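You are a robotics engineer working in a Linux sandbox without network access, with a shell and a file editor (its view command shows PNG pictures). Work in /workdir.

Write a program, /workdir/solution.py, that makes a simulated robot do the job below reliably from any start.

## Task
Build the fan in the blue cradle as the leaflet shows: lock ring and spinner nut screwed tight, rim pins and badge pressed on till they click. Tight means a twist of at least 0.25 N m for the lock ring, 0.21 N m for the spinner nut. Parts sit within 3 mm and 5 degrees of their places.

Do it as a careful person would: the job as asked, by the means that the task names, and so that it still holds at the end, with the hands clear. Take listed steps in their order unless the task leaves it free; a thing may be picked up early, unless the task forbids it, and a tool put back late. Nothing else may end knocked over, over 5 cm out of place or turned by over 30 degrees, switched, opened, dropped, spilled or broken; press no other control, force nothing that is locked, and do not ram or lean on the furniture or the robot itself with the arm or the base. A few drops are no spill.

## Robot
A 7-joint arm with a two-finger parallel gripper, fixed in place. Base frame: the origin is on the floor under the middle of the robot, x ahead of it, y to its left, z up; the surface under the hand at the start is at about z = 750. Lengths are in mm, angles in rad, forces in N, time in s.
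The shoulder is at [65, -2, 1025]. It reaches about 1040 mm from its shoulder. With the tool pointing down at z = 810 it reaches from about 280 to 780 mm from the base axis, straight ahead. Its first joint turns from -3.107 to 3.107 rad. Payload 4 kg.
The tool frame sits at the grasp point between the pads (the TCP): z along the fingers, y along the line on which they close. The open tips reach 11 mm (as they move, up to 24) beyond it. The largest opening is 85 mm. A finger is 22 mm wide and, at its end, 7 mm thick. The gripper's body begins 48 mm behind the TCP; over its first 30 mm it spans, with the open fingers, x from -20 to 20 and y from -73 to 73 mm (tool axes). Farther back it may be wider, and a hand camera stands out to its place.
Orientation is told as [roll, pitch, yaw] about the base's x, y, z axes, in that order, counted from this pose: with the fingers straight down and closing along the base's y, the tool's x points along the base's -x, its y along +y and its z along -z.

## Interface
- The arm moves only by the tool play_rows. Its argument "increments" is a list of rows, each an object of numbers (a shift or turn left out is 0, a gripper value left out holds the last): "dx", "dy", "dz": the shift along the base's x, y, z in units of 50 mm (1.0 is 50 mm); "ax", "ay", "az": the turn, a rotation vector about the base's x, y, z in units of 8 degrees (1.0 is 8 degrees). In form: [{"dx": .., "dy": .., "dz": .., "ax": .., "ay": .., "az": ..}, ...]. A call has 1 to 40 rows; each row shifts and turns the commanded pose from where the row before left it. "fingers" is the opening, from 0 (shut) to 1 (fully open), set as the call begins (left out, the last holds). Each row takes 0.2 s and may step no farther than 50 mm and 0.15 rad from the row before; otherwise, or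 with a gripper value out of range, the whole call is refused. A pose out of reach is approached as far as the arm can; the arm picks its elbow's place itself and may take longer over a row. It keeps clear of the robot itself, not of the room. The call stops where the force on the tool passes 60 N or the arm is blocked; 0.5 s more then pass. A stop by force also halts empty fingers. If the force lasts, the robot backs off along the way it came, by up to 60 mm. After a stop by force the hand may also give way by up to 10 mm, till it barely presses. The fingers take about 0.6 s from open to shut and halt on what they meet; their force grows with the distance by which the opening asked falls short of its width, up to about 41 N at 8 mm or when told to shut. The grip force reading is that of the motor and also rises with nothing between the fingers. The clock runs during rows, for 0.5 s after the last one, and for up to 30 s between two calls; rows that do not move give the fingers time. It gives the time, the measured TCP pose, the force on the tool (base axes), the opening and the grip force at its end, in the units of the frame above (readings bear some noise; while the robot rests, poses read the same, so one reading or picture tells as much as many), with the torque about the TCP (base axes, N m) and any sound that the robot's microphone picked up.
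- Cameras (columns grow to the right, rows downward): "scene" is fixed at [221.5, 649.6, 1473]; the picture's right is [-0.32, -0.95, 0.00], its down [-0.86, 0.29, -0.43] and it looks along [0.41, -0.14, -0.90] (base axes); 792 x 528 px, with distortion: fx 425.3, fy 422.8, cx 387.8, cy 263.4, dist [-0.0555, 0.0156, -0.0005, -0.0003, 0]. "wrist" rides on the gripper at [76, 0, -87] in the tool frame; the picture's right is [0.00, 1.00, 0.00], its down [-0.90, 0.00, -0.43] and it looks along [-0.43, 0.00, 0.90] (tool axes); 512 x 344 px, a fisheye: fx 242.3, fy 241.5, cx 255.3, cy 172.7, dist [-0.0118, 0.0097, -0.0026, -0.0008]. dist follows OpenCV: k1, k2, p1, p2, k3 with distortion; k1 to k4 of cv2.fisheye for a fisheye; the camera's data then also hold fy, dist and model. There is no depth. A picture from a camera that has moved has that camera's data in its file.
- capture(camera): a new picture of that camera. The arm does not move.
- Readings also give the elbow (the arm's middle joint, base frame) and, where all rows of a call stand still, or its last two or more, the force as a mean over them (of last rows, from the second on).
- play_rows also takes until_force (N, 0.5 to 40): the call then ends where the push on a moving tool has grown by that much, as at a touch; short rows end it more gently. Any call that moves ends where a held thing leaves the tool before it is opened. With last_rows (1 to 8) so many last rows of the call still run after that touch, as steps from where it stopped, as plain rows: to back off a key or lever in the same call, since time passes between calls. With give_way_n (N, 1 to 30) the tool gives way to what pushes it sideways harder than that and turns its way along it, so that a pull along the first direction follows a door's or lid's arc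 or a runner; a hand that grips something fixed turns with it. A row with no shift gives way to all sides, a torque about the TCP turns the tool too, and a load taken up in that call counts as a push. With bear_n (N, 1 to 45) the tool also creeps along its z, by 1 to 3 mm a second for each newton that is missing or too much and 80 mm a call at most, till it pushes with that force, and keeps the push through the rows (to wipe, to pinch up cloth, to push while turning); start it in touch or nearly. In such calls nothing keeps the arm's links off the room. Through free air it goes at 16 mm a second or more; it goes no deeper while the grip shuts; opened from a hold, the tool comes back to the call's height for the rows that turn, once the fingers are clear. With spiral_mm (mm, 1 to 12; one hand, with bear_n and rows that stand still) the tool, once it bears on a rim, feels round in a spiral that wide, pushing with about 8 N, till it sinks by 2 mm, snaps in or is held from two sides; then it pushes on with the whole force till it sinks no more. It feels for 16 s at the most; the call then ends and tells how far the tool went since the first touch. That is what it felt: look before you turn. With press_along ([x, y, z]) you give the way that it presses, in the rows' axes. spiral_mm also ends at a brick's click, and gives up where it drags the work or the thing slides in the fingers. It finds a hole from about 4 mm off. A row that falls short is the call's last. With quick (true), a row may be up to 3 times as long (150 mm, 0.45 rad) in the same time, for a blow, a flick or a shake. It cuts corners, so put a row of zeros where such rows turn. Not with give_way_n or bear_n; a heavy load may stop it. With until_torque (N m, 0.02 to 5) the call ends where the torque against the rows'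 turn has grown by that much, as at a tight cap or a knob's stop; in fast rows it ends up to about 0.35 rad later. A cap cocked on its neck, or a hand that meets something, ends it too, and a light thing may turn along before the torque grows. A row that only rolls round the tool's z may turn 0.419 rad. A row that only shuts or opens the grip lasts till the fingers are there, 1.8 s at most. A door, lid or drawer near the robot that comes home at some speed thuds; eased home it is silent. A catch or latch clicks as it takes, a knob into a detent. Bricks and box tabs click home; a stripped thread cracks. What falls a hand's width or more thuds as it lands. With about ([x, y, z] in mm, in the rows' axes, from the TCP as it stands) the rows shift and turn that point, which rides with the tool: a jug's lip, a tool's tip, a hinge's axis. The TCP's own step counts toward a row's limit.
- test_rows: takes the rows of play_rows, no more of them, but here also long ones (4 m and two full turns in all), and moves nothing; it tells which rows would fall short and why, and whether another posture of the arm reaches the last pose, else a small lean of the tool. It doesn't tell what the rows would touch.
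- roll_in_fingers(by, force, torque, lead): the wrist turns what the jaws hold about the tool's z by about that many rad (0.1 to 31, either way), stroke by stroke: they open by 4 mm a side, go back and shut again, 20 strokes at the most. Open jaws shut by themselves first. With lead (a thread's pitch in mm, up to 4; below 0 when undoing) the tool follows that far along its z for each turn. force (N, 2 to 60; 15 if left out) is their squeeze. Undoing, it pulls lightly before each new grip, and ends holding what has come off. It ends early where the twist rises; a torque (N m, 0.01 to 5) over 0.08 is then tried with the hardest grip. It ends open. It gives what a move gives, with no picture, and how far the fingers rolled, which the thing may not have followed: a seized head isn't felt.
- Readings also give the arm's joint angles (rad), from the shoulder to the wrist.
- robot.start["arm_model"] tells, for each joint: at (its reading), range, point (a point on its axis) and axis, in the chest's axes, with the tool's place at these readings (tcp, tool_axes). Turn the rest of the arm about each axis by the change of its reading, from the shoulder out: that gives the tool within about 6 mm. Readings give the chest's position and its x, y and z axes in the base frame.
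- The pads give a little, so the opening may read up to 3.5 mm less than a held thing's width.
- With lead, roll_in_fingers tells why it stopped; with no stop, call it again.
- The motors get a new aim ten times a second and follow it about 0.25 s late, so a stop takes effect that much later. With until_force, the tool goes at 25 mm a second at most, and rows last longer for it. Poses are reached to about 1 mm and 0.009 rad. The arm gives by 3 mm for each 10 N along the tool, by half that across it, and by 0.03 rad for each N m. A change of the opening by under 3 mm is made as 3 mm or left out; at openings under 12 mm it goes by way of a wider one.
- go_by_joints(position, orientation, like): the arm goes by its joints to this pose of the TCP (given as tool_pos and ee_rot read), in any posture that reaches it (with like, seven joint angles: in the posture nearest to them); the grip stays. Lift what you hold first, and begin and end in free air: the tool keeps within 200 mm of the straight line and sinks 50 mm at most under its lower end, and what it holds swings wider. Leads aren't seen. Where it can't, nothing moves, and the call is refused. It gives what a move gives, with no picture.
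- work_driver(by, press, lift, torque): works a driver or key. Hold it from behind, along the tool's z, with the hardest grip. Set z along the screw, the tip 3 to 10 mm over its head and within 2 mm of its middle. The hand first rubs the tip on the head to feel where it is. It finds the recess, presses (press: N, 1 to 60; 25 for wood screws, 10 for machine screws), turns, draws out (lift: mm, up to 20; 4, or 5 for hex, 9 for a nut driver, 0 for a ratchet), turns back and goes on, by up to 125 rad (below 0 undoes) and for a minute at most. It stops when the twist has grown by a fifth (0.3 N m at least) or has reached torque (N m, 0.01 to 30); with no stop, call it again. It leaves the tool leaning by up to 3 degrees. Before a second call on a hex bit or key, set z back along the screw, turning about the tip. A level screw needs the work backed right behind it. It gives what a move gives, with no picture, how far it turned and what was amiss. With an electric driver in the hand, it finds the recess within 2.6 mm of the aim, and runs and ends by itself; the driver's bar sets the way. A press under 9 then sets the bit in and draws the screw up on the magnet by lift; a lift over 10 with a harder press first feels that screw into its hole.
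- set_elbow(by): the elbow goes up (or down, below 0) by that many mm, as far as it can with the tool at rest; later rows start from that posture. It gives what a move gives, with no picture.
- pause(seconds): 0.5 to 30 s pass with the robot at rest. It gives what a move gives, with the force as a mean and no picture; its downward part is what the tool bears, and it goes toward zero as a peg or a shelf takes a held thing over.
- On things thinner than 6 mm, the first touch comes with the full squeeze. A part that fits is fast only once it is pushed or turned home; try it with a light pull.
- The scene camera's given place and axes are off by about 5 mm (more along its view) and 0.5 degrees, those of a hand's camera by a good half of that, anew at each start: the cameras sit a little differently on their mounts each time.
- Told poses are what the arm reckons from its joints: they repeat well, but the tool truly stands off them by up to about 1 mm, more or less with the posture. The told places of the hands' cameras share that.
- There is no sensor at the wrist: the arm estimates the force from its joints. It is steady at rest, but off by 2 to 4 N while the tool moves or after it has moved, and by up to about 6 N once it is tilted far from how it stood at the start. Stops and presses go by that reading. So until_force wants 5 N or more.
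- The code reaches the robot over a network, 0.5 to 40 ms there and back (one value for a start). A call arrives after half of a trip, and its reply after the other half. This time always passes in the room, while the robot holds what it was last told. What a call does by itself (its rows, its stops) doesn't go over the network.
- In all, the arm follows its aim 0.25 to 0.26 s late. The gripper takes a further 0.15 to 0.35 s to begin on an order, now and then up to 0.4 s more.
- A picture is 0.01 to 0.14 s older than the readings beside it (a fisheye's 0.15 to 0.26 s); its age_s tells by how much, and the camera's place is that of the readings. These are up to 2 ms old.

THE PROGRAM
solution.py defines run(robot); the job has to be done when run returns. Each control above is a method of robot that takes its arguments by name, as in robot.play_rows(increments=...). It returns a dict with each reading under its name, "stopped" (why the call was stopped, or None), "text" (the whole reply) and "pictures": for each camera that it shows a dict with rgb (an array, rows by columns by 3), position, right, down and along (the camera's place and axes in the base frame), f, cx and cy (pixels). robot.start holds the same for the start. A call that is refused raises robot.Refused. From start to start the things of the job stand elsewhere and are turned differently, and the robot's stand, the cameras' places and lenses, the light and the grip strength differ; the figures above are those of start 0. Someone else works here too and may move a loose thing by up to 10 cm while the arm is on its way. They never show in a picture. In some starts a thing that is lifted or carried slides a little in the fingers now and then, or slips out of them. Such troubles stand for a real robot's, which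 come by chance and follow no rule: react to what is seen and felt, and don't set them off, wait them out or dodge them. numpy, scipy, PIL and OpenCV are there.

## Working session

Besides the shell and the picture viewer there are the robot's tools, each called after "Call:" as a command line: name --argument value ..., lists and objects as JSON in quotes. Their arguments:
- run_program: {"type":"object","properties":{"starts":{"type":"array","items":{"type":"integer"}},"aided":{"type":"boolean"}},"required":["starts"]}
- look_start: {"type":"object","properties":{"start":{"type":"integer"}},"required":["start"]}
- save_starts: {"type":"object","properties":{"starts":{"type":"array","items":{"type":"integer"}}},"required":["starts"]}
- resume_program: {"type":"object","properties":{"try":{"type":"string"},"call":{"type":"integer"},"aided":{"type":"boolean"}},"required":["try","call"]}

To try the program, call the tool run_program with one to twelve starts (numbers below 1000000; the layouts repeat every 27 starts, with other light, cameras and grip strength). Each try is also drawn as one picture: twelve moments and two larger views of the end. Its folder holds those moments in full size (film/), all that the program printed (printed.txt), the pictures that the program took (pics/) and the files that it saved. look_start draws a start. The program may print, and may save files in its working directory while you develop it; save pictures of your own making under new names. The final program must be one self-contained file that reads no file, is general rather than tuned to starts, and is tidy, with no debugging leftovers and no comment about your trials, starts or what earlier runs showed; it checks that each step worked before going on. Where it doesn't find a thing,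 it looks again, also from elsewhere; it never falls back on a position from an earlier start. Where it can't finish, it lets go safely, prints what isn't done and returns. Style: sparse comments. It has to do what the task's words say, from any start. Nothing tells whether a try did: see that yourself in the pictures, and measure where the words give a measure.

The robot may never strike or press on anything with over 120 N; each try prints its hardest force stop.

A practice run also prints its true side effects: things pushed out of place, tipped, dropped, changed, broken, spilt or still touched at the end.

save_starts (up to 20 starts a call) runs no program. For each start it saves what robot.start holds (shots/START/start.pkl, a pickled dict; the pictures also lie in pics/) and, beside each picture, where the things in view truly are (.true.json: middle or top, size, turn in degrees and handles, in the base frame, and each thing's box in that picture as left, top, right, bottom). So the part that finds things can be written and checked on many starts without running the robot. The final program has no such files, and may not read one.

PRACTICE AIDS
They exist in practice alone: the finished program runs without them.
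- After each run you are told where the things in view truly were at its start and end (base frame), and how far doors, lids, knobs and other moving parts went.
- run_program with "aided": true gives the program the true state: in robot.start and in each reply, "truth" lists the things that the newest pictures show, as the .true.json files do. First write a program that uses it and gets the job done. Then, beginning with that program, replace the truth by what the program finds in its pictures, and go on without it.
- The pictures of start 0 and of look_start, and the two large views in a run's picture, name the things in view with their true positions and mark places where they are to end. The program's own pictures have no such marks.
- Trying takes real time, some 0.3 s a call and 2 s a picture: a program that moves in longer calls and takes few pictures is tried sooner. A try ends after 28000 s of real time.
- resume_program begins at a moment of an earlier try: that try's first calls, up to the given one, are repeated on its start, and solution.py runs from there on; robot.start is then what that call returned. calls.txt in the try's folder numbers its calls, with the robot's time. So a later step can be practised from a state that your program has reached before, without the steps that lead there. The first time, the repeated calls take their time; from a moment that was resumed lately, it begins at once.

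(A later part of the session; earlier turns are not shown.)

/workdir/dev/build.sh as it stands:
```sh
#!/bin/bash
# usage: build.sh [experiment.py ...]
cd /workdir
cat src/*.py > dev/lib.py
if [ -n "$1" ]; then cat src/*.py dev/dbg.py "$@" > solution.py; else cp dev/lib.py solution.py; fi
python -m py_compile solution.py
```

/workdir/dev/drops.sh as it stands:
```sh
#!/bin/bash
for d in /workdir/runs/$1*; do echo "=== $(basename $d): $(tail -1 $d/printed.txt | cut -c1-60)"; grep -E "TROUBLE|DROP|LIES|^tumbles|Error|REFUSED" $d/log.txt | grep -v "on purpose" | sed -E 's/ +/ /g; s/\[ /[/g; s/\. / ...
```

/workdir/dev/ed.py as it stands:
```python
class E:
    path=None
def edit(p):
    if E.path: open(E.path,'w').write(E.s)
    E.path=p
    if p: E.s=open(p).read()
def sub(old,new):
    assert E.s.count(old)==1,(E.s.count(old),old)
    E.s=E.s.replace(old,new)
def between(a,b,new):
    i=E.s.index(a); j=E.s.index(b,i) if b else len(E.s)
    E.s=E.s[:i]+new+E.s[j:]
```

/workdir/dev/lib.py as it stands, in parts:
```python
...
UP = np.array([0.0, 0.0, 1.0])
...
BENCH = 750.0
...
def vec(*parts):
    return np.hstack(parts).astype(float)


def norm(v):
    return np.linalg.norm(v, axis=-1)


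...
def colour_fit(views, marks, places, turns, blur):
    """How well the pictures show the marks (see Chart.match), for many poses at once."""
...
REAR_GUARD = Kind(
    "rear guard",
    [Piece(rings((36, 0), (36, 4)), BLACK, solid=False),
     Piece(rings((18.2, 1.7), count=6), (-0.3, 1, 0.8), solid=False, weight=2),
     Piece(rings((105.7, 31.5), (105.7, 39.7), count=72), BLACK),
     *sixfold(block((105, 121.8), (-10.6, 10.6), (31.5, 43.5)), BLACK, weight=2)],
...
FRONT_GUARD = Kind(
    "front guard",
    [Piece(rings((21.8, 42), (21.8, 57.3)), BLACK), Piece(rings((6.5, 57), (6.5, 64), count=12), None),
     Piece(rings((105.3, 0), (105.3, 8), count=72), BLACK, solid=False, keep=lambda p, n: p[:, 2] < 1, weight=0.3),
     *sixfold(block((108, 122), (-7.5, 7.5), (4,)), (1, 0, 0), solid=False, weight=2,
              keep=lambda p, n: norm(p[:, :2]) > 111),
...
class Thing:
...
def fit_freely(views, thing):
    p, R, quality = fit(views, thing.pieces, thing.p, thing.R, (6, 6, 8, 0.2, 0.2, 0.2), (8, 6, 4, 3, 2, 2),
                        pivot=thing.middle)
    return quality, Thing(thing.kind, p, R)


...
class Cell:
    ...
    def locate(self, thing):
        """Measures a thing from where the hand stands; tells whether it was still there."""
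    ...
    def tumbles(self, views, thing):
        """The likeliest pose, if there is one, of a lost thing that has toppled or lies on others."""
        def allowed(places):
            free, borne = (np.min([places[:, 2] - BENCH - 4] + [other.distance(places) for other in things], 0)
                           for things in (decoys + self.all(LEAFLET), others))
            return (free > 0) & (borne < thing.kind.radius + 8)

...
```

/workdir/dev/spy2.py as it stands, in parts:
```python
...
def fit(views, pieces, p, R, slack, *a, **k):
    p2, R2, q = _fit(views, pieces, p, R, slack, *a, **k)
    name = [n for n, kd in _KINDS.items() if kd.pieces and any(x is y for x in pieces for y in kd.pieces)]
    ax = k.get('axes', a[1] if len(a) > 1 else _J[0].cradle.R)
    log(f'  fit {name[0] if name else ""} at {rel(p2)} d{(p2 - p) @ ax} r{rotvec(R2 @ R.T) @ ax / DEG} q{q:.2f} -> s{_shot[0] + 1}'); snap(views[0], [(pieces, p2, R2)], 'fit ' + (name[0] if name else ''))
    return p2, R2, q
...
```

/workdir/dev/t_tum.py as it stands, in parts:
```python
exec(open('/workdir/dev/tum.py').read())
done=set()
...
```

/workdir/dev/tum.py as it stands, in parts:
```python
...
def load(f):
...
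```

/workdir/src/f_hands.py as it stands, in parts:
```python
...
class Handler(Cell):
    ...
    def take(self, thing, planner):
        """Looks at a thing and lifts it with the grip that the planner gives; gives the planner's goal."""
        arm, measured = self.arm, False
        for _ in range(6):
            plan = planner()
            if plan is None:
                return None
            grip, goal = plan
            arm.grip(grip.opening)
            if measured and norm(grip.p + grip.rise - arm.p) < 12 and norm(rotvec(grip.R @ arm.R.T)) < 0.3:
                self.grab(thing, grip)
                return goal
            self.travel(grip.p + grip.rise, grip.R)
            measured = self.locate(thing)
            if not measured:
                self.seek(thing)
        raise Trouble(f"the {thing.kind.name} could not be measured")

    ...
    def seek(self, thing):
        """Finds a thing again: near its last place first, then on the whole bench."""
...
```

Call:
run_program --starts '[78,79,80,81,82,83,84,85]' --aided true

```text
start 78: the program ran to its end; ended at 1014 s after 553 calls; force stops 0; side effects: none; picture: runs/066_start78/film.png
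truly, at the start (base frame, mm): fan motor middle [536.0, 385.0, 813.0], turned -138.0 degrees; dished rear guard middle [105.0, 512.0, 772.0], turned -44.0 degrees; shaft collar middle [540.0, 303.0, 755.0], turned -123.0 degrees; small impeller middle [434.0, 683.0, 761.0], turned 109.0 degrees; small front guard middle [592.0, -5.0, 782.0], turned 106.0 degrees; lock ring middle [449.0, 223.0, 757.0], turned -40.0 degrees; spinner nut middle [530.0, 207.0, 761.0], turned 133.0 degrees; centre badge middle [260.0, 599.0, 755.0], turned 12.0 degrees; rim pin middle [346.0, 478.0, 756.0], turned -114.0 degrees; rim pin middle [273.0, 414.0, 756.0], turned 76.0 degrees; rim pin middle [298.0, 292.0, 756.0], turned -22.0 degrees; rim pin middle [492.0, 280.0, 756.0], turned 39.0 degrees; rim pin middle [421.0, 108.0, 756.0], turned 0.0 degrees; rim pin middle [584.0, 287.0, 756.0], turned 135.0 degrees
truly, at the end (base frame, mm): fan motor middle [375.0, 361.0, 823.0], turned -44.0 degrees; dished rear guard middle [375.0, 361.0, 842.0], turned 73.0 degrees; shaft collar middle [374.0, 361.0, 845.0], turned -49.0 degrees; small impeller middle [434.0, 683.0, 761.0], turned 109.0 degrees; small front guard middle [592.0, -5.0, 782.0], turned 106.0 degrees; lock ring middle [375.0, 361.0, 831.0], turned 135.0 degrees; spinner nut middle [530.0, 207.0, 761.0], turned 133.0 degrees; centre badge middle [260.0, 599.0, 755.0], turned 12.0 degrees; rim pin middle [524.0, 347.0, 757.0], turned 35.0 degrees; rim pin middle [391.0, 518.0, 756.0], turned 76.0 degrees; rim pin middle [455.0, 278.0, 756.0], turned 26.0 degrees; rim pin middle [650.0, 261.0, 756.0], turned 9.0 degrees; rim pin middle [688.0, 180.0, 756.0], turned -151.0 degrees; rim pin middle [597.0, 278.0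, 757.0], turned 15.0 degrees; leaflet middle [709.0, 453.0, 883.0], turned -53.0 degrees
done

start 79: the program ran to its end; ended at 1108 s after 573 calls; force stops 0; side effects: none; picture: runs/066_start79/film.png
truly, at the start (base frame, mm): fan motor middle [582.0, 207.0, 813.0], turned 91.0 degrees; dished rear guard middle [289.0, 465.0, 772.0], turned -53.0 degrees; shaft collar middle [635.0, 156.0, 755.0], turned -36.0 degrees; small impeller middle [561.0, 673.0, 761.0], turned 47.0 degrees; small front guard middle [766.0, -19.0, 782.0], turned 86.0 degrees; lock ring middle [959.0, 150.0, 757.0], turned -180.0 degrees; spinner nut middle [686.0, 328.0, 761.0], turned 130.0 degrees; centre badge middle [469.0, 535.0, 755.0], turned -96.0 degrees; rim pin middle [532.0, 460.0, 756.0], turned 84.0 degrees; rim pin middle [441.0, 284.0, 756.0], turned -130.0 degrees; rim pin middle [686.0, 261.0, 756.0], turned -90.0 degrees; rim pin middle [574.0, 417.0, 756.0], turned -105.0 degrees; rim pin middle [565.0, 104.0, 756.0], turned 24.0 degrees; rim pin middle [432.0, 332.0, 756.0], turned -143.0 degrees
truly, at the end (base frame, mm): fan motor middle [551.0, 325.0, 823.0], turned 136.0 degrees; dished rear guard middle [551.0, 325.0, 842.0], turned 13.0 degrees; shaft collar middle [552.0, 326.0, 845.0], turned 23.0 degrees; small impeller middle [456.0, 441.0, 761.0], turned 50.0 degrees; small front guard middle [766.0, -19.0, 782.0], turned 86.0 degrees; lock ring middle [551.0, 325.0, 831.0], turned 177.0 degrees; spinner nut middle [686.0, 185.0, 761.0], turned 129.0 degrees; centre badge middle [469.0, 535.0, 755.0], turned -96.0 degrees; rim pin middle [542.0, 189.0, 756.0], turned -156.0 degrees; rim pin middle [578.0, 224.0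, 756.0], turned 20.0 degrees; rim pin middle [523.0, 100.0, 756.0], turned -150.0 degrees; rim pin middle [582.0, 119.0, 757.0], turned -6.0 degrees; rim pin middle [125.0, 502.0, 757.0], turned 66.0 degrees; leaflet middle [801.0, 419.0, 883.0], turned -50.0 degrees
Stopped: the impeller could not be measured. Not done: impeller, spinner nut, front guard, rim pin 1, rim pin 2, rim pin 3, rim pin 4, rim pin 5, rim pin 6, badge.

start 80: the program ran to its end; ended at 727 s after 461 calls; force stops 0; side effects: none; picture: runs/066_start80/film.png
truly, at the start (base frame, mm): fan motor middle [544.0, -32.0, 813.0], turned -69.0 degrees; dished rear guard middle [340.0, 630.0, 772.0], turned -90.0 degrees; shaft collar middle [608.0, 9.0, 755.0], turned -17.0 degrees; small impeller middle [555.0, 532.0, 761.0], turned -87.0 degrees; small front guard middle [338.0, -26.0, 782.0], turned 91.0 degrees; lock ring middle [299.0, 198.0, 757.0], turned -92.0 degrees; spinner nut middle [515.0, 146.0, 761.0], turned -98.0 degrees; centre badge middle [547.0, 683.0, 755.0], turned -133.0 degrees; rim pin middle [417.0, 270.0, 760.0], turned -91.0 degrees; rim pin middle [519.0, 404.0, 756.0], turned -130.0 degrees; rim pin middle [284.0, 417.0, 756.0], turned 110.0 degrees; rim pin middle [404.0, 464.0, 756.0], turned -57.0 degrees; rim pin middle [235.0, 478.0, 756.0], turned 67.0 degrees; rim pin middle [404.0, 196.0, 756.0], turned -151.0 degrees; leaflet middle [762.0, 251.0, 883.0], turned -88.0 degrees
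truly, at the end (base frame, mm): fan motor middle [420.0, 340.0, 823.0], turned 91.0 degrees; dished rear guard middle [420.0, 339.0, 842.0], turned -29.0 degrees; shaft collar middle [608.0, 9.0, 755.0], turned -17.0 degrees; small impeller middle [686.0, -111.0, 761.0], turned -84.0 degrees; small front guard middle [338.0, -26.0, 782.0], turned 91.0 degrees; lock ring middle [380.0, 492.0, 757.0], turned -134.0 degrees; spinner nut middle [515.0, 146.0, 761.0], turned -98.0 degrees; centre badge middle [547.0, 683.0, 755.0], turned -133.0 degrees; rim pin middle [570.0, 103.0, 756.0], turned -33.0 degrees; rim pin middle [441.0, 199.0, 757.0], turned 4.0 degrees; rim pin middle [245.0, 492.0, 757.0], turned -113.0 degrees; rim pin middle [487.0, 74.0, 756.0], turned -152.0 degrees; leaflet middle [762.0, 251.0, 883.0], turned -88.0 degrees
Stopped: dropped on purpose. Not done: lock ring, shaft collar, impeller, spinner nut, front guard, rim pin 1, rim pin 2, rim pin 3, rim pin 4, rim pin 5, rim pin 6, badge.

start 81: the program ran to its end; ended at 767 s after 495 calls; force stops 0; side effects: sf rear was dropped, not set down; picture: runs/066_start81/film.png
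truly, at the start (base frame, mm): fan motor middle [633.0, 340.0, 813.0], turned -141.0 degrees; dished rear guard middle [307.0, 426.0, 772.0], turned -44.0 degrees; shaft collar middle [525.0, 111.0, 755.0], turned -116.0 degrees; small impeller middle [549.0, 592.0, 761.0], turned -59.0 degrees; small front guard middle [748.0, 6.0, 782.0], turned -40.0 degrees; lock ring middle [831.0, 182.0, 757.0], turned -7.0 degrees; spinner nut middle [645.0, 136.0, 761.0], turned -137.0 degrees; centre badge middle [328.0, 650.0, 755.0], turned -169.0 degrees; rim pin middle [485.0, 340.0, 756.0], turned 3.0 degrees; rim pin middle [451.0, 171.0, 756.0], turned -159.0 degrees; rim pin middle [434.0, 241.0, 756.0], turned -93.0 degrees; rim pin middle [499.0, 163.0, 756.0], turned -110.0 degrees; rim pin middle [356.0, 231.0, 756.0], turned -62.0 degrees; rim pin middle [703.0, 188.0, 756.0], turned 32.0 degrees
truly, at the end (base frame, mm): fan motor middle [552.0, 255.0, 823.0], turned 135.0 degrees; dished rear guard middle [552.0, 254.0, 842.0], turned -45.0 degrees; shaft collar middle [580.0, -28.0, 755.0], turned -116.0 degrees; small impeller middle [549.0, 592.0, 761.0], turned -59.0 degrees; small front guard middle [748.0, 6.0, 782.0], turned -40.0 degrees; lock ring middle [831.0, 182.0, 757.0], turned -7.0 degrees; spinner nut middle [561.0, 25.0, 761.0], turned -137.0 degrees; centre badge middle [328.0, 650.0, 755.0], turned -169.0 degrees; rim pin middle [250.0, 593.0, 756.0], turned 100.0 degrees; rim pin middle [566.0, 411.0, 756.0], turned -129.0 degrees; rim pin middle [160.0, 503.0, 756.0], turned 86.0 degrees; rim pin middle [544.0, 118.0, 756.0], turned 11.0 degrees; rim pin middle [125.0, 430.0, 756.0], turned -121.0 degrees; rim pin middle [617.0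, -58.0, 756.0], turned 152.0 degrees; leaflet middle [900.0, 342.0, 883.0], turned -46.0 degrees
done

start 82: the program ran to its end; ended at 794 s after 514 calls; force stops 0; side effects: none; picture: runs/066_start82/film.png
truly, at the start (base frame, mm): fan motor middle [479.0, 226.0, 813.0], turned -83.0 degrees; dished rear guard middle [184.0, 509.0, 772.0], turned -45.0 degrees; shaft collar middle [598.0, 376.0, 755.0], turned 100.0 degrees; small impeller middle [419.0, 646.0, 761.0], turned -25.0 degrees; small front guard middle [639.0, 22.0, 782.0], turned 125.0 degrees; lock ring middle [608.0, 286.0, 757.0], turned -70.0 degrees; spinner nut middle [735.0, 277.0, 761.0], turned -102.0 degrees; centre badge middle [264.0, 769.0, 755.0], turned 121.0 degrees; rim pin middle [386.0, 461.0, 756.0], turned -16.0 degrees; rim pin middle [532.0, 470.0, 756.0], turned 42.0 degrees; rim pin middle [476.0, 133.0, 756.0], turned -151.0 degrees; rim pin middle [208.0, 290.0, 756.0], turned -30.0 degrees; rim pin middle [346.0, 337.0, 756.0], turned -140.0 degrees; rim pin middle [563.0, 416.0, 756.0], turned 68.0 degrees; leaflet middle [750.0, 495.0, 883.0], turned -42.0 degrees
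truly, at the end (base frame, mm): fan motor middle [445.0, 361.0, 823.0], turned -45.0 degrees; dished rear guard middle [446.0, 361.0, 842.0], turned 16.0 degrees; small impeller middle [419.0, 646.0, 761.0], turned -25.0 degrees; small front guard middle [639.0, 22.0, 782.0], turned 125.0 degrees; lock ring middle [633.0, 272.0, 757.0], turned -70.0 degrees; spinner nut middle [735.0, 277.0, 761.0], turned -102.0 degrees; centre badge middle [264.0, 769.0, 755.0], turned 121.0 degrees; rim pin middle [487.0, 240.0, 757.0], turned -135.0 degrees; rim pin middle [435.0, 223.0, 756.0], turned 42.0 degrees; rim pin middle [438.0, 118.0, 757.0], turned 28.0 degrees; rim pin middle [72.0, 622.0, 757.0], turned -90.0 degrees; rim pin middle [542.0, 259.0, 756.0], turned 40.0 degrees; rim pin middle [595.0, 348.0, 757.0], turned -170.0 degrees; leaflet middle [750.0, 495.0, 883.0], turned -42.0 degrees
done

start 83: the program ran to its end; ended at 939 s after 552 calls; force stops 0; side effects: none; picture: runs/066_start83/film.png
truly, at the start (base frame, mm): fan motor middle [419.0, 474.0, 813.0], turned -123.0 degrees; dished rear guard middle [94.0, 535.0, 772.0], turned -40.0 degrees; shaft collar middle [452.0, 326.0, 755.0], turned -129.0 degrees; small impeller middle [337.0, 745.0, 761.0], turned -77.0 degrees; small front guard middle [511.0, 105.0, 782.0], turned 5.0 degrees; lock ring middle [597.0, 379.0, 757.0], turned -45.0 degrees; spinner nut middle [713.0, 224.0, 761.0], turned 94.0 degrees; centre badge middle [112.0, 763.0, 755.0], turned 113.0 degrees; rim pin middle [479.0, 378.0, 756.0], turned 27.0 degrees; rim pin middle [229.0, 409.0, 756.0], turned 145.0 degrees; rim pin middle [326.0, 272.0, 756.0], turned 59.0 degrees; rim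 pin middle [277.0, 174.0, 756.0], turned 18.0 degrees; rim pin middle [493.0, 459.0, 756.0], turned -100.0 degrees; rim pin middle [265.0, 301.0, 756.0], turned -94.0 degrees
truly, at the end (base frame, mm): fan motor middle [339.0, 396.0, 823.0], turned -45.0 degrees; dished rear guard middle [339.0, 397.0, 842.0], turned -105.0 degrees; shaft collar middle [509.0, 291.0, 755.0], turned -129.0 degrees; small impeller middle [337.0, 745.0, 761.0], turned -77.0 degrees; small front guard middle [511.0, 105.0, 782.0], turned 5.0 degrees; lock ring middle [461.0, 352.0, 763.0], turned 156.0 degrees; spinner nut middle [713.0, 224.0, 761.0], turned 94.0 degrees; centre badge middle [112.0, 763.0, 755.0], turned 113.0 degrees; rim pin middle [417.0, 311.0, 757.0], turned 66.0 degrees; rim pin middle [506.0, 357.0, 757.0], turned 34.0 degrees; rim pin middle [443.0, 332.0, 756.0], turned -120.0 degrees; rim pin middle [685.0, 118.0, 757.0], turned 168.0 degrees; rim pin middle [373.0, 572.0, 757.0], turned -101.0 degrees; rim pin middle [613.0, 295.0, 757.0], turned 26.0 degrees; leaflet middle [638.0, 536.0, 883.0], turned -45.0 degrees
Stopped: the lock ring could not be measured. Not done: lock ring, shaft collar, impeller, spinner nut, front guard, rim pin 1, rim pin 2, rim pin 3, rim pin 4, rim pin 5, rim pin 6, badge.

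start 84: the program ran to its end; ended at 745 s after 445 calls; force stops 0; side effects: none; picture: runs/066_start84/film.png
truly, at the start (base frame, mm): fan motor middle [608.0, 35.0, 813.0], turned 24.0 degrees; dished rear guard middle [384.0, 496.0, 772.0], turned -86.0 degrees; shaft collar middle [534.0, -56.0, 755.0], turned 74.0 degrees; small impeller middle [662.0, 418.0, 761.0], turned -165.0 degrees; small front guard middle [380.0, -103.0, 782.0], turned -95.0 degrees; lock ring middle [457.0, -338.0, 757.0], turned -27.0 degrees; spinner nut middle [656.0, -236.0, 761.0], turned -29.0 degrees; centre badge middle [569.0, 598.0, 755.0], turned -90.0 degrees; rim pin middle [346.0, 169.0, 756.0], turned 23.0 degrees; rim pin middle [488.0, 81.0, 756.0], turned 102.0 degrees; rim pin middle [379.0, 306.0, 756.0], turned -139.0 degrees; rim pin middle [439.0, 339.0, 756.0], turned 156.0 degrees; rim pin middle [625.0, 133.0, 756.0], turned -105.0 degrees; rim pin middle [536.0, 50.0, 756.0], turned 109.0 degrees; leaflet middle [789.0, 76.0, 883.0], turned -85.0 degrees
truly, at the end (base frame, mm): fan motor middle [470.0, 189.0, 823.0], turned 90.0 degrees; dished rear guard middle [443.0, 333.0, 774.0], turned -122.0 degrees; shaft collar middle [534.0, -56.0, 755.0], turned 74.0 degrees; small impeller middle [662.0, 418.0, 761.0], turned -165.0 degrees; small front guard middle [380.0, -103.0, 782.0], turned -95.0 degrees; lock ring middle [457.0, -338.0, 757.0], turned -27.0 degrees; spinner nut middle [656.0, -236.0, 761.0], turned -29.0 degrees; centre badge middle [569.0, 598.0, 755.0], turned -90.0 degrees; rim pin middle [590.0, 75.0, 757.0], turned 173.0 degrees; rim pin middle [586.0, -74.0, 756.0], turned 163.0 degrees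; rim pin middle [590.0, 0.0, 756.0], turned 11.0 degrees; rim pin middle [444.0, 332.0, 757.0], turned -113.0 degrees; rim pin middle [643.0, 0.0, 756.0], turned 165.0 degrees; rim pin middle [513.0, 25.0, 756.0], turned -161.0 degrees
Stopped: the rear guard was not found. Not done: rear guard, lock ring, shaft collar, impeller, spinner nut, front guard, rim pin 1, rim pin 2, rim pin 3, rim pin 4, rim pin 5, rim pin 6, badge.

start 85: the program ran to its end; ended at 1161 s after 517 calls; force stops 0; side effects: none; picture: runs/066_start85/film.png
truly, at the start (base frame, mm): fan motor middle [531.0, 333.0, 813.0], turned 136.0 degrees; dished rear guard middle [116.0, 547.0, 772.0], turned -46.0 degrees; shaft collar middle [873.0, 188.0, 755.0], turned -180.0 degrees; small impeller middle [380.0, 688.0, 761.0], turned -28.0 degrees; small front guard middle [644.0, 147.0, 782.0], turned 42.0 degrees; lock ring middle [462.0, 529.0, 757.0], turned -120.0 degrees; spinner nut middle [769.0, 19.0, 761.0], turned -70.0 degrees; centre badge middle [223.0, 860.0, 755.0], turned 122.0 degrees; rim pin middle [308.0, 338.0, 756.0], turned 113.0 degrees; rim pin middle [327.0, 292.0, 756.0], turned 19.0 degrees; rim pin middle [451.0, 266.0, 756.0], turned -5.0 degrees; rim pin middle [553.0, 480.0, 756.0], turned -101.0 degrees; rim pin middle [388.0, 236.0, 756.0], turned 166.0 degrees; rim pin middle [303.0, 451.0, 756.0], turned 176.0 degrees
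truly, at the end (base frame, mm): fan motor middle [410.0, 396.0, 823.0], turned 135.0 degrees; dished rear guard middle [410.0, 396.0, 842.0], turned 73.0 degrees; small impeller middle [405.0, 390.0, 861.0], turned -91.0 degrees; small front guard middle [521.0, 342.0, 852.0], turned 82.0 degrees; lock ring middle [410.0, 396.0, 831.0], turned -101.0 degrees; spinner nut middle [410.0, 396.0, 883.0], turned -114.0 degrees; centre badge middle [223.0, 860.0, 755.0], turned 122.0 degrees; rim pin middle [453.0, 205.0, 756.0], turned -158.0 degrees; rim pin middle [489.0, 65.0, 756.0], turned -162.0 degrees; rim pin middle [615.0, -23.0, 756.0], turned -6.0 degrees; rim pin middle [664.0, 440.0, 757.0], turned 47.0 degrees; rim pin middle [545.0, 12.0, 757.0], turned 16.0 degrees; rim pin middle [399.0, 258.0, 757.0], turned 57.0 degrees
Stopped: the front guard was not found. Not done: front guard, rim pin 1, rim pin 2, rim pin 3, rim pin 4, rim pin 5, rim pin 6, badge.
```

```bash
cd /workdir && dev/drops.sh 066 100 30
```

```text
=== 066_start78: done
 DROP lock ring@[-61.5 -166.9 152.6]y5t0 4 9| LIES lock ring [-41.2 -130.1 7] -25.0 tilt 0
 DROP lock ring@[-17.1 -62.2 151.2]y60t0 11 15|tumbles (lock ring@[-10.3 -37.6 74.6]y-156t4) [([-10.2, -37.2, 81.6])]| LIES lock ring [-10.1 -36.8 82] 49.0 tilt 3
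 DROP lock ring@[-68.5 -154.7 152.5]y-148t0 4 12| LIES lock ring [-56 -130.8 7] 58.0 tilt 0
 DROP shaft collar@[91.6 -77.7 152.3]y-12t0 5 8|tumbles (shaft collar@[44.7 -30 75.2]y48t6) [([44.4, -29.6, 80.2])]| LIES shaft collar [43.7 -29.7 81] -152.0 tilt 5
 DROP shaft collar@[-39.9 -109.2 151.7]y77t0 7 13|tumbles (shaft collar@[-15.2 -50.9 74.7]y87t5) [([-14.9, -50.8, 79.6])]| LIES shaft collar [-14.3 -50.9 81] 136.0 tilt 175
 DROP shaft collar@[-25.6 -77 151.7]y-219t0 10 15|tumbles (shaft collar@[-18.2 -59.5 75.5]y-171t5) [([-18.1, -59 , 80.5])]| LIES shaft collar [-18.6 -59.4 81] -129.0 tilt 175|
=== 066_start79: Stopped: the impeller could not be measured. Not done: impel
 DROP impeller@[37 191.6 152.1]y39t0 7 12| LIES small impeller [120 152.9 13] -47.0 tilt 171
 DROP impeller@[-61.2 196.2 150.6]y55t0 4 9|      7  LIES small impeller [13.9 149.9 11] 50.0 tilt 0| ! the impeller could not be measured|      6  LIES small impeller [13.9 149.9 11] 50.0 tilt 0| ! the impeller could not be measured|      6  LIES small impeller [13.9 149.9 11] 50.0 tilt 0| ! the impeller could not be measured|
=== 066_start80: Stopped: dropped on purpose. Not done: lock ring, shaft coll
 DROP lock ring@[-97 -117.2 151.3]y22t0 6 19|      7  LIES lock ring [-91.2 -107.1 7] -60.0 tilt 0|      2  ! the lock ring could not be measured|      6  LIES lock ring [-91.2 -107.1 7] -60.0 tilt 0|      2  ! the lock ring could not be measured|      2  LIES lock ring [-91.2 -107.1 7] -60.0 tilt 0
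 DROP lock ring@[-74.8 -131.7 151.7]y15t0 5 11| LIES lock ring [-60.2 -116.1 7] 3.0 tilt 180
 DROP lock ring@[-50.5 168.6 152.1]y-127t0 4 19| LIES lock ring [-40.2 151.9 7] -134.0 tilt 180|
=== 066_start81: done
 LIES fan motor [118 2.3 63] -141.0 tilt 0
 DROP motor@[53.8 -0.2 54.9]y-7t0 7 12|tumbles (motor@[24.1 -1.4 35.4]y-21t1) [([23.5, -1.2, 98.4])]| LIES fan motor [24 -1.2 99] 159.0 tilt 0
 DROP motor@[62.1 87.7 54.5]y-30t0 3 6|tumbles (motor@[41.4 71.3 8.5]y-219t17) [([38.9, 89.9, 68.6])]| LIES fan motor [38.8 90 69] 141.0 tilt 18
 DROP motor@[42.7 56.4 54.2]y-223t0 4 6|tumbles (motor@[13.3 81.2 27]y-234t88) [([23.2, 143.4, 29.3])]| LIES fan motor [22.5 143 28] -54.0 tilt 90
 DROP rear guard@[-24.7 251.3 151.2]y0t0 5 19| LIES dished rear guard [-12.1 210.2 22] -75.0 tilt 0
 DROP rear guard@[-12.7 209.7 152.3]y44t0 3 8| LIES dished rear guard [-2.9 143 24] -82.0 tilt 2
 DROP rear guard@[-8.6 157.1 152.4]y30t0 5 9|tumbles (rear guard@[-6.5 112.9 19.5]y-155t20) [([-6.9, 119.7, 38.8])]| LIES dished rear guard [-7.2 120.4 42] -95.0 tilt 19|
=== 066_start82: done
 DROP motor@[-40.3 -75.5 53.5]y-248t0 3 6|tumbles (motor@[-20.6 -78.8 26.7]y-229t87) [([-25.5, -141.5, 29.4])]| LIES fan motor [-25.2 -141 28] 131.0 tilt 90
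 DROP motor@[-22.4 -75.1 54]y-228t0 3 5|tumbles (motor@[-12.8 -63.4 32.5]y-223t85) [([-11.3, -126.1, 38.3])]| LIES fan motor [-11.7 -129 27] 136.0 tilt 100| ! the motor was not gripped| LIES fan motor [-15.2 -95.8 63] -41.0 tilt 0
 DROP motor@[-2.8 -32.8 54.1]y-224t0 3 4|tumbles (motor@[-1.8 -26.8 42.1]y-228t60) [([-20.1, 24.3, 74])]| LIES fan motor [-19.3 24.4 74] -85.0 tilt 60
 DROP rear guard@[-75.8 182.9 152.1]y45t0 7 19| LIES dished rear guard [-35.4 159.5 23] 32.0 tilt 2
 DROP rear guard@[-22.4 132.4 152.3]y24t0 6 9|tumbles (rear guard@[-10.8 75.9 46.1]y-222t35) [([-11.4, 87.7, 62.8])]| LIES dished rear guard [-11.5 88.8 64] 23.0 tilt 35
 DROP rear guard@[-73.1 136.2 151.3]y-185t0 8 19| LIES dished rear guard [-34.7 150.3 22] 49.0 tilt 0| ! the rear guard does not sit in its place|
=== 066_start83: Stopped: the lock ring could not be measured. Not done: lock
 DROP lock ring@[121.8 -114.5 151.1]y60t0 11 27|      7  LIES lock ring [54.6 -117.2 13] 156.0 tilt 15|      2  ! the lock ring could not be measured|      6  LIES lock ring [54.6 -117.2 13] 156.0 tilt 15|      2  ! the lock ring could not be measured|      6  LIES lock ring [54.6 -117.2 13] 156.0 tilt 15|      2  ! the lock ring could not be measured|      6  LIES lock ring [54.6 -117.2 13] 156.0 tilt 15|      2  ! the lock ring could not be measured|
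=== 066_start84: Stopped: the rear guard was not found. Not done: rear guard,
 DROP motor@[82.3 -75.3 53.8]y53t0 5 10|tumbles (motor@[78.4 -61.4 23.4]y4t88) [([137.1, -84 , 25.1])]| LIES fan motor [136.8 -83.7 25] 69.0 tilt 90
 DROP motor@[124 -197.7 54.2]y29t0 4 12| LIES fan motor [108.9 -150.7 63] 44.0 tilt 0
 DROP motor@[41.2 -43.7 54.4]y75t0 5 7|tumbles (motor@[24.8 -25.7 35.9]y82t0) [([24.5, -25.8, 98.9])]| LIES fan motor [24.8 -25.8 99] 82.0 tilt 0
 DROP rear guard@[-64.9 272.8 151.9]y27t0 4 12| LIES dished rear guard [-65.5 249.1 22] -94.0 tilt 0
 DROP rear guard@[-21.5 154.2 153.3]y5t0 6 11|      3 tumbles () []| ! the rear guard is not to be found| LIES dished rear guard [-27.4 143.1 24] -122.0 tilt 3|
=== 066_start85: Stopped: the front guard was not found. Not done: front guar
 DROP front guard@[9.5 -264.2 161]y49t0 5 12| LIES small front guard [10.5 -197.1 32] 58.0 tilt 0
 DROP front guard@[13.5 -272.5 120.2]y-2t0 7 18| LIES small front guard [16.3 -272.1 32] 58.0 tilt 0
 DROP front guard@[17.2 -73.4 160.6]y69t0 8 10|      3 tumbles () []| ! the front guard is not to be found| LIES small front guard [40.2 -116.5 102] 82.0 tilt 39|
```

```bash
cd /workdir && PYTHONPATH=dev python - <<'E'
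from ed import *
edit('src/f_hands.py')
sub("        arm, measured = self.arm, False\n","        arm, measured, half_hidden = self.arm, False, False\n")
sub('''            measured = self.locate(thing)
            if not measured:
                self.seek(thing)
''','''            measured, place = self.locate(thing) or half_hidden, thing.middle
            if not measured:
                self.seek(thing)
                half_hidden = norm(thing.middle - place) < 2
''')
edit(None)
E
dev/build.sh
awk '/DROP rear guard/{n++} n==3' runs/066_start81/log.txt | sed -E 's/ m\[[^]]*\]//; s/ q\[[^]]*\]//' | grep -vE "^  #[0-9]+ (play[0-9]+  |set_).*g[0-9.]+ $" | cut -c1-190 | head -50;  grep -B12 "rear guard does not sit" runs/066_start82/log.txt | grep -v "^  #" | head -12 | cut -c1-170
```

```text
   DROP rear guard@[ -8.6 157.1 152.4]y30t0 5 9
  #430 play3 {'fingers': 0.37} t671.1 p[556.7, 187.5, 956.5] f[2.1, 0.4, 0.8] w31.9 g0.0 heard: thud
  #432 play5 {'until_force': 10} t674.2 p[556.7, 187.3, 981.7] f[1.3, 1.1, 0.7] w31.9 g0.1 
  #433 play1 {'fingers': 0.0} t675.3 p[556.7, 187.4, 981.7] f[1.27, 1.0, 0.69] w0.0 g31.8 
   LANDED dished rear guard [ -7.2 120.4  42. ] -95.0 tilt 19
put_on(rear guard [-3.94 -2.89 -1.85 -0.8   0.25  1.3 ] 0.00) TROUBLE dropped on purpose
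  #437 play1 {'fingers': 0.08} t678.4 p[556.7, 187.4, 981.7] f[1.27, 0.99, 0.69] w8.0 g0.0 
  #438 play1 {'fingers': 0.31} t679.5 p[556.7, 187.4, 981.7] f[1.24, 1.03, 0.7] w25.8 g0.0 
  #440 play5 {'until_force': 12} t681.7 p[557.1, 187.2, 1001.8] f[1.3, 0.0, 0.7] w25.8 g0.1 
  #441 play5 {'until_force': 12} t683.2 p[556.4, 187.6, 1021.6] f[0.5, 0.4, 0.7] w25.8 g0.1 
  #442 play1 {'fingers': 1.0} t684.7 p[556.4, 187.6, 1021.3] f[0.45, 0.42, 0.74] w85.1 g0.1 
search(rear guard 1 rear guard@[  2.4  40.1 177.4]y18t0) -> () [0.2s]
search(rear guard 1 rear guard@[  2.4  40.1 177.4]y18t0) -> () [0.4s]
  fit rear guard at [ -6.5 112.9  19.5] d[-0.84  0.96  2.79] r[1.   0.49 0.89] q0.67 -> s116
  fit rear guard at [ -6.5 112.9  19.5] d[-0.54  1.88  1.73] r[1.22 0.42 0.48] q0.67 -> s117
  fit rear guard at [ -6.5 112.9  19.5] d[-1.32  1.49  2.65] r[1.36 1.78 0.38] q0.67 -> s118
  fit rear guard at [ -6.5 112.9  19.5] d[-0.38  1.42  2.69] r[-0.25 -0.21 -0.09] q0.68 -> s119
  fit rear guard at [ -6.5 112.8  19.5] d[0.48 1.3  1.59] r[ 0.88 -0.5   0.87] q0.68 -> s120
  fit rear guard at [-241.7   75.2   69.6] d[-2.21 -2.39  7.39] r[ 2.58  2.02 -2.82] q0.06 -> s121
  fit rear guard at [-237.5   84.7   67.5] d[-6.85  8.02 -9.2 ] r[ 3.83  0.81 -2.2 ] q0.07 -> s122
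  fit rear guard at [-227.1   76.    90.9] d[ 1.8   0.39 11.27] r[ 0.08  2.6  -2.33] q0.05 -> s123
  fit rear guard at [-230.8   80.1   88. ] d[-1.33  8.48  2.29] r[ 2.76  1.75 -4.08] q0.06 -> s124
  fit rear guard at [-228.6   72.4   91.1] d[1.21 2.2  3.33] r[3.27 1.15 1.73] q0.04 -> s125
  fit rear guard at [-231.3   71.5   85.5] d[ 0.43 -4.29 12.31] r[-0.26  4.26  1.11] q0.05 -> s126
  fit rear guard at [-223.6   77.6   95.5] d[ 4.72 -1.9  14.81] r[-0.59  1.17 -6.57] q0.04 -> s127
  fit rear guard at [-228.2   72.5   91.9] d[-3.59  1.06 -0.2 ] r[-2.33  1.05  0.75] q0.03 -> s128
  fit rear guard at [-209.8   71.8  110.5] d[ -4.93  -2.99 -11.15] r[-4.42  0.51  2.03] q0.03 -> s129
  fit rear guard at [-218.6   74.2   95.6] d[ 1.46  1.77 -3.27] r[-1.76 -2.    2.21] q0.05 -> s130
  fit rear guard at [-206.2   68.9  127.1] d[ 0.83 -4.86  5.69] r[ 0.29 -0.56 -4.43] q0.04 -> s131
  fit rear guard at [-214.    75.3  120.3] d[ 1.48 -3.96  6.46] r[-4.08  2.56  4.89] q0.05 -> s132
  fit rear guard at [-211.8   70.1  118.3] d[-6.94  1.11 -4.6 ] r[-7.05  3.55  1.75] q0.05 -> s133
  fit rear guard at [-213.2   76.2  112.7] d[-3.14  0.92 -4.67] r[-2.61  0.43 -2.72] q0.05 -> s134
  fit rear guard at [-207.4   75.3  111.3] d[ 0.3  -2.32 -4.63] r[ 1.23 -2.71 -0.68] q0.06 -> s135
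  fit rear guard at [-199.4   71.6  116.3] d[ 8.24 -4.01 -2.85] r[-0.28 -5.15  1.8 ] q0.04 -> s136
  fit rear guard at [-199.6   74.9  121.5] d[ 3.29  0.67 -1.4 ] r[ 1.29 -2.58  1.76] q0.04 -> s137
  fit rear guard at [-220.    68.3  108.6] d[ 0.73 -2.01 -2.72] r[-1.34 -0.4   2.4 ] q0.04 -> s138
  fit rear guard at [-210.9  108.4  112.5] d[ -3.25   2.28 -10.58] r[-1.62 -1.51  1.88] q0.05 -> s139
  fit rear guard at [-204.3   71.   130. ] d[ 1.16 -0.49  6.9 ] r[-0.7  -0.84 -2.39] q0.04 -> s140
  fit rear guard at [ -1.3 108.   20.5] d[-0.16 -4.52  6.56] r[-2.06  1.87 -3.73] q0.12 -> s141
  fit rear guard at [-209.4   72.7  106.5] d[ -5.04   0.97 -16.74] r[-1.09 -0.33  3.56] q0.05 -> s142
  fit rear guard at [ -6.5 112.9  19.5] d[0.9  1.8  4.65] r[-9.04 -7.61  7.08] q0.67 -> s143
  fit rear guard at [ -6.1 112.9  18.8] d[-4.78  3.96  5.31] r[ -8.26 -13.11  -3.6 ] q0.58 -> s144
  fit rear guard at [ -4.5 112.9  16.4] d[1.59 2.08 5.28] r[-2.17 -9.82 -3.44] q0.28 -> s145
tumbles (rear guard@[ -6.5 112.9  19.5]y-155t20) [array([ -6.9, 119.7,  38.8])]
seek(rear guard@[  2.4  40.1 177.4]y18t0) -> None [6.9s]
   LIES dished rear guard [ -7.2 120.4  42. ] -95.0 tilt 19
recover() -> None [6.9s]
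>> STEP fit_rear_guard t 703.5
plan(rear guard@[ -6.5 112.9  19.5]y-155t20 () (([ 0.1 -0.2 70. ]) ([ 0.1 -0.2 70. ]) ([ 0.1 -0.2 70. ]) ([ 0.1 -0.2 70. ]) ([ 0.1 -0.2 70. ]) ([ 0.1 -0.2 70. ]))) -> None [0.0s]
plan_move(rear guard@[ -6.5 112.9  19.5]y-155t20 ()) -> (grip(side -33 lean 20 cost 0.1) ([-30. 230.   0.])) [0.0s]
  fit rear guard at [ 1.9 -2.1 72.8] d[ 0.11 -0.87  1.93] r[ 2.99  3.61 -0.01] q0.70 -> s150
inspect(rear guard@[ 1.8 -1.2 70.9]y15t1) -> 0.70 [0.1s]
sits(rear guard@[ 1.8 -1.2 70.9]y15t1) -> False [0.1s]
  fit rear guard at [ 2.  -2.2 72.8] d[ 0.09 -0.15 -0.02] r[ 0.4   0.09 -0.11] q0.69 -> s151
inspect(rear guard@[ 1.9 -2.1 72.8]y15t4) -> 0.69 [0.1s]
sits(rear guard@[ 1.9 -2.1 72.8]y15t4) -> False [0.1s]
confirm(rear guard@[ 1.8 -1.2 70.9]y15t1) TROUBLE the rear guard does not sit in its place
```

```bash
cd /workdir && PYTHONPATH=dev python - <<'E'
from ed import *
edit('dev/spy2.py')
sub("    name = [n for n, kd","    if slack[0] == 6: return p2, R2, q\n    name = [n for n, kd")
edit(None)
E
cat > dev/sl.sh <<'E'
#!/bin/bash
sed -E 's/ m\[[^]]*\]//; s/ q\[[^]]*\]//; s/: the force on the tool.*//; s/ +/ /g' | cut -c1-${1:-150}
E
chmod +x dev/sl.sh; sed -n '/STEP fit_rear_guard t 703/,$p' runs/066_start81/log.txt | grep -v "^plan" | dev/sl.sh | head -50; echo; grep -B22 -m1 "sits(rear guard.*False" runs/066_start82/log.txt | dev/sl.sh
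```

```text
>> STEP fit_rear_guard t 703.5
 #458 play1 {'fingers': 0.31} t711.3 p[776.0, -15.3, 1038.6] f[1.47, -0.85, 0.0] w25.5 g0.0 
 #459 play21 t716.1 p[395.0, 257.0, 904.8] f[1.0, 1.0, 0.9] w25.5 g0.1 
 #460 set_ {'by': 200} t717.6 p[395.8, 257.3, 905.0] f[0.9, 0.1, 0.7] w25.5 g0.2 out of reach, approached as far as the arm can: row 1
 fit rear guard at [ -6.4 112.6 19.4] d[ 0.14 -0.27 -0.12] r[0. 0. 0.] q0.52 -> s146
 #463 play1 t719.3 p[395.4, 257.4, 868.4] f[0.3, -0.5, 0.4] w25.5 g0.0 
 #464 play15 {'until_force': 7} t722.8 p[395.9, 257.3, 824.9] f[0.4, 0.6, 0.3] w25.5 g0.0 
 #465 play1 {'fingers': 0.0} t723.9 p[396.0, 257.2, 825.4] f[0.81, 0.33, 1.22] w8.7 g39.7 
 #466 play6 t725.6 p[396.1, 257.0, 905.4] f[1.3, 0.9, -1.2] w7.6 g40.1 
 #467 play6 t727.3 p[308.6, 311.8, 824.8] f[0.0, -0.3, -0.2] w6.8 g39.4 
 #468 play18 {'until_force': 5} t731.1 p[308.6, 311.3, 805.9] f[1.2, -0.6, 0.2] w6.5 g40.1 stopped in row 16
 #469 play1 {'fingers': 0.09} t732.3 p[308.6, 311.4, 805.9] f[0.97, -0.18, 1.85] w8.0 g0.1 
 #470 play1 {'fingers': 0.31} t733.4 p[308.7, 311.3, 805.9] f[1.11, 0.02, 1.85] w25.8 g0.1 
 #471 play3 t734.5 p[308.5, 311.2, 845.8] f[0.7, 0.3, -0.5] w25.8 g0.1 
put_down([-30. 230. 0.]) -> None [0.0s]
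 #472 play2 t735.4 p[308.6, 312.8, 843.7] f[1.0, 0.0, 0.2] w25.8 g0.0 
 seen rear guard@[-30.5 229.6 0. ]y-154t0 q0.59 moved [-0.56 -0.13]
 #475 play1 t737.2 p[309.8, 311.2, 826.0] f[2.1, 0.8, 0.5] w25.8 g0.1 
 #476 play8 {'until_force': 7} t739.3 p[309.3, 310.6, 804.4] f[0.6, -1.3, 1.0] w25.8 g0.2 
 #477 play1 {'fingers': 0.0} t740.4 p[309.4, 311.7, 804.9] f[0.58, -0.04, 1.9] w8.4 g39.9 
 #478 play3 t741.5 p[309.4, 311.3, 844.7] f[0.7, -0.7, 0.0] w6.8 g39.1 
 #479 play11 t744.2 p[576.7, 155.4, 957.2] f[1.2, 0.8, -0.3] w6.8 g39.5 
 fit rear guard at [ -0.2 -1.4 145.9] d[-0.38 -1.34 -6.56] r[-2.44 0.29 -0.16] q0.66 -> s148
 fit rear guard at [ -0.3 -2.2 146.9] d[-0.04 -0.77 -2.01] r[-0.63 -0.49 -0.91] q0.68 -> s149
 fit rear guard at [ -0.2 -1.9 146.6] d[-0.14 0.86 1.19] r[ 1.48 -0.43 -1. ] q0.68 -> s150
 fit rear guard at [ -0.2 -1.9 146.6] d[-0.13 2.41 4.66] r[ 3.47 -0.46 -1. ] q0.68 -> s151
 check_hold rear guard -> True changed 6.2 
 HOLD rear guard truth-believed (tool) [-0. 0.2 -0.6] tilt 2 vs 2 
 #482 play1 t746.0 p[578.3, 154.7, 958.4] f[0.8, 1.2, -0.7] w6.8 g39.3 
 #483 play8 {'until_force': 8} t749.0 p[578.2, 154.9, 898.3] f[0.2, 0.5, 0.7] w6.8 g39.3 
 #484 play1 t749.6 p[578.4, 155.1, 896.9] f[1.3, -0.3, -0.5] w6.8 g39.6 
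 #485 play20 {'until_force': 6.0} t754.1 p[578.5, 154.2, 874.7] f[1.2, -1.0, 3.0] w6.8 g39.1 
lower([ 0.1 -0.2 70. ] 19.00) -> True [0.0s]
put_on(rear guard [-3.94 -2.89 -1.85 -0.8 0.25 1.3 ] 0.00) -> rear guard@[-30.5 229.6 0. ]y-154t0 [0.4s]
 #486 play1 {'fingers': 0.09} t755.4 p[578.2, 155.6, 873.4] f[1.35, -0.22, 1.85] w8.7 g3.2 
 #487 play1 {'fingers': 0.31} t756.5 p[578.4, 155.1, 873.5] f[0.34, 0.16, 0.43] w25.5 g0.0 
 #488 play5 t758.0 p[577.7, 154.7, 944.3] f[0.2, -0.8, 0.3] w25.5 g0.2 
 #489 play1 {'fingers': 1.0} t759.2 p[578.1, 155.2, 943.8] f[0.45, -0.17, 0.53] w84.7 g0.0 
 #490 play9 t761.6 p[533.8, 260.3, 984.9] f[1.0, 0.7, 1.3] w84.7 g0.0 
 #493 play16 t766.3 p[546.0, 236.8, 984.5] f[0.8, -0.4, 0.8] w84.7 g0.0 
 fit rear guard at [-0.4 -0.3 69. ] d[-0.11 0.22 -0.13] r[-0.51 0.05 0.53] q0.82 -> s152
inspect(rear guard@[-0.3 -0.6 69.1]y-106t0) -> 0.82 [0.1s]
sits(rear guard@[-0.3 -0.6 69.1]y-106t0) -> True [0.1s]

 #458 play8 t718.6 p[348.6, 386.8, 956.6] f[1.6, -0.2, 0.4] w6.8 g41.3 
 fit rear guard at [ 1.6 -2.5 151. ] d[-0.59 0.11 -1.21] r[-1.39 1.25 0.85] q0.39 -> s146
 fit rear guard at [ 0.7 0.9 145. ] d[ 0.31 2.16 -3.62] r[2.11 0.2 0.59] q0.66 -> s147
 fit rear guard at [ 0.7 0.9 145. ] d[ 0.3 0.73 -0.08] r[0.11 0.2 0.59] q0.67 -> s148
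 fit rear guard at [ 0.7 0.9 145. ] d[ 0.29 -0.82 3.42] r[-1.89 0.21 0.6 ] q0.67 -> s149
 check_hold rear guard -> True changed 8.0 
 HOLD rear guard truth-believed (tool) [-0. 0.9 -0.2] tilt 4 vs 4 
 #461 play1 t720.5 p[346.7, 388.5, 957.3] f[0.9, -3.0, 1.8] w6.8 g40.6 
 #462 play8 {'until_force': 8} t723.4 p[346.6, 389.2, 898.1] f[1.9, -0.9, 1.1] w6.8 g41.1 
 #463 play1 t724.1 p[346.3, 389.2, 896.4] f[1.7, -0.1, 1.0] w6.8 g40.9 
 #464 play20 {'until_force': 6.0} t729.0 p[346.4, 389.5, 874.8] f[0.1, -0.4, 3.8] w6.5 g40.0 stopped in row 20
lower([ 1.4 -1.2 70. ] 19.00) -> True [0.0s]
put_on(rear guard [-3.93 -2.88 -1.83 -0.78 0.26 1.31] 0.00) -> rear guard@[-34.4 150. 0. ]y49t0 [0.3s]
 #465 play1 {'fingers': 0.09} t730.2 p[346.8, 388.7, 874.2] f[0.24, -0.43, 2.81] w7.9 g0.3 
 #466 play1 {'fingers': 0.31} t731.1 p[346.8, 388.7, 874.2] f[1.05, -0.77, 2.03] w25.9 g0.2 
 #467 play5 t732.6 p[346.6, 388.6, 944.8] f[2.6, -1.1, 1.5] w25.9 g0.1 
 #468 play1 {'fingers': 1.0} t734.1 p[346.7, 388.7, 944.3] f[2.28, -1.63, 1.3] w85.3 g0.0 
 #469 play6 t735.8 p[446.5, 341.3, 985.2] f[0.0, -2.2, 3.6] w85.3 g0.0 
 #472 play17 t740.8 p[428.1, 361.8, 984.5] f[1.3, -2.1, 1.1] w85.3 g0.3 
 #473 set_ {'by': 200} t741.9 p[428.3, 361.8, 984.5] f[0.5, -1.7, 1.2] w85.3 g0.2 out of reach, approached as far as the arm can: row 1
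 fit rear guard at [ 1.9 -2.1 72.8] d[ 0.11 -0.87 1.93] r[ 2.99 3.61 -0.01] q0.70 -> s150
inspect(rear guard@[ 1.8 -1.2 70.9]y15t1) -> 0.70 [0.1s]
sits(rear guard@[ 1.8 -1.2 70.9]y15t1) -> False [0.1s]
```

```bash
cd /workdir && cat > dev/t_guard.py <<'E'
exec(open('/workdir/dev/tum.py').read())
cases=[]; done=set()
for f in sorted(glob.glob('/workdir/runs/06[5-9]*/tumble*.pkl')):
    job,thing,views,t=load(f); key=(f.split('/')[-2],t and tuple(np.round(t['centre'])))
    if thing.kind in (REAR_GUARD,FRONT_GUARD) and key not in done: done.add(key); cases.append((f,job,thing,views,t))
def run(tag):
    out=[]
    for f,job,thing,views,t in cases:
        r=[]
        for seed in range(3):
            np.random.default_rng=lambda n,seed=seed:np.random.Generator(np.random.PCG64(seed)); t0=time.time()
            s=job.tumbles(views,thing); r.append('-' if not s else 'Y' if norm(s[0].p+s[0].R[:,2]*s[0].kind.height/2-vec(t['centre']))<8 else 'F')
        out.append(f[20:27]+':%d '%t['tilt']+''.join(r))
    print(tag,*out,'%.0fs'%(time.time()-t0),flush=True)
def make(extra,N,blur,keep,top,rounds=16,first=14):
  def hunt(views, kind, place, allowed):
    chance, lift = np.random.default_rng(len(views)), kind.middle * UP
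    marks = [(colour, points - lift, wanted) for colour, points, wanted in extra(kind)]
    places = vec(place[:2], BENCH) + chance.uniform((-170, -170, 5), (170, 170, 180), (N, 3))
    angles = chance.uniform(0, (360, 60, 360), places.shape)
    turns = Rotation.from_euler("zyz", angles, degrees=True).as_matrix()
    best = np.argsort(-colour_fit(views, marks, places, turns, blur) * allowed(places))[:keep]
    n=4000//keep
    for spread in np.geomspace(first, 0.8, rounds):
        steps = (chance.normal(0, spread, (keep, n, 6)) * (np.arange(n) > 0)[:, None]).reshape(-1, 6)
        places = places[best].repeat(n, 0) + steps[:, :3]
        turns = Rotation.from_rotvec(steps[:, 3:] / max(kind.radius, 40)).as_matrix() @ turns[best].repeat(n, 0)
        scores = colour_fit(views, marks, places, turns, spread / 4) * allowed(places)
        best = scores.reshape(keep, n).argmax(1) + n * np.arange(keep)
    for i in sorted(best, key=lambda i: -scores[i])[:top]:
        quality, thing = fit_freely(views, Thing(kind, places[i] - turns[i] @ lift, turns[i]))
        middle = thing.middle[None]
        yield quality * (colour_fit(views, marks, middle, thing.R[None], 0.2) * allowed(middle))[0], thing
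  return hunt
plain=lambda k:k.marks
halo=lambda k:k.marks+[('dark',k.marks[0][1]*[1.25,1.25,1],False)]
halo2=lambda k:halo(k)+[('dark',k.marks[0][1]*[.8,.8,1],False)]
for a in sys.argv[1:]:
    hunt=eval('make(%s)'%a); run(a)
E
(OMP_NUM_THREADS=1 python dev/t_guard.py plain,20000,4,100,30 halo2,20000,4,100,30 > /tmp/g1.txt &  OMP_NUM_THREADS=1 python dev/t_guard.py halo,20000,4,100,30 halo,60000,3,200,30 >/tmp/g2.txt; wait); cat /tmp/g1.txt /tmp/g2.txt
```

```text
plain,20000,4,100,30 art78/t:34 YY- art78/t:54 --- art81/t:19 YYY art82/t:35 Y-Y art84/t:3 --- art85/t:39 --- 9s
halo2,20000,4,100,30 art78/t:34 YYY art78/t:54 --- art81/t:19 YYY art82/t:35 Y-Y art84/t:3 --- art85/t:39 --- 10s
halo,20000,4,100,30 art78/t:34 YYY art78/t:54 --- art81/t:19 YYY art82/t:35 Y-Y art84/t:3 --- art85/t:39 --- 9sTraceback (most recent call last):
  File "/workdir/dev/t_guard.py", line 39, in <module>
    hunt=eval('make(%s)'%a); run(a)
                             ~~~^^^
  File "/workdir/dev/t_guard.py", line 12, in run
    s=job.tumbles(views,thing); r.append('-' if not s else 'Y' if norm(s[0].p+s[0].R[:,2]*s[0].kind.height/2-vec(t['centre']))<8 else 'F')
  File "<string>", line 1052, in tumbles
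  File "/workdir/dev/t_guard.py", line 22, in hunt
    best = np.argsort(-colour_fit(views, marks, places, turns, blur) * allowed(places))[:keep]
                       ~~~~~~~~~~^^^^^^^^^^^^^^^^^^^^^^^^^^^^^^^^^^^
  File "<string>", line 465, in colour_fit
  File "<string>", line 314, in sample
cv2.error: OpenCV(4.12.0) /io/opencv/modules/imgproc/src/imgwarp.cpp:1713: error: (-215:Assertion failed) dst.cols < SHRT_MAX && dst.rows < SHRT_MAX && src.cols < SHRT_MAX && src.rows < SHRT_MAX in function 'remap'
```

```bash
cd /workdir && cat > dev/t_crop3.py <<'E'
exec(open('/workdir/dev/tum.py').read())
rows=[]
for f in sys.argv[1:]:
    job,thing,views,t=load('/workdir/runs/'+f+'.pkl'); rows.append(np.hstack([np.clip(v.rgb[...,::-1],0,255).astype(np.uint8) for v in (views[0],views[1],views[3])]))
    c=job.cradle; print((thing.p-c.p)@c.R)
cv2.imwrite('/tmp/c.png',np.vstack(rows))
E
python dev/t_crop3.py 066_start85/tumble1 065_start78/tumble2
```

```text
[ -0.47   0.44 185.3 ]
[ -6.5    9.28 171.24]
```

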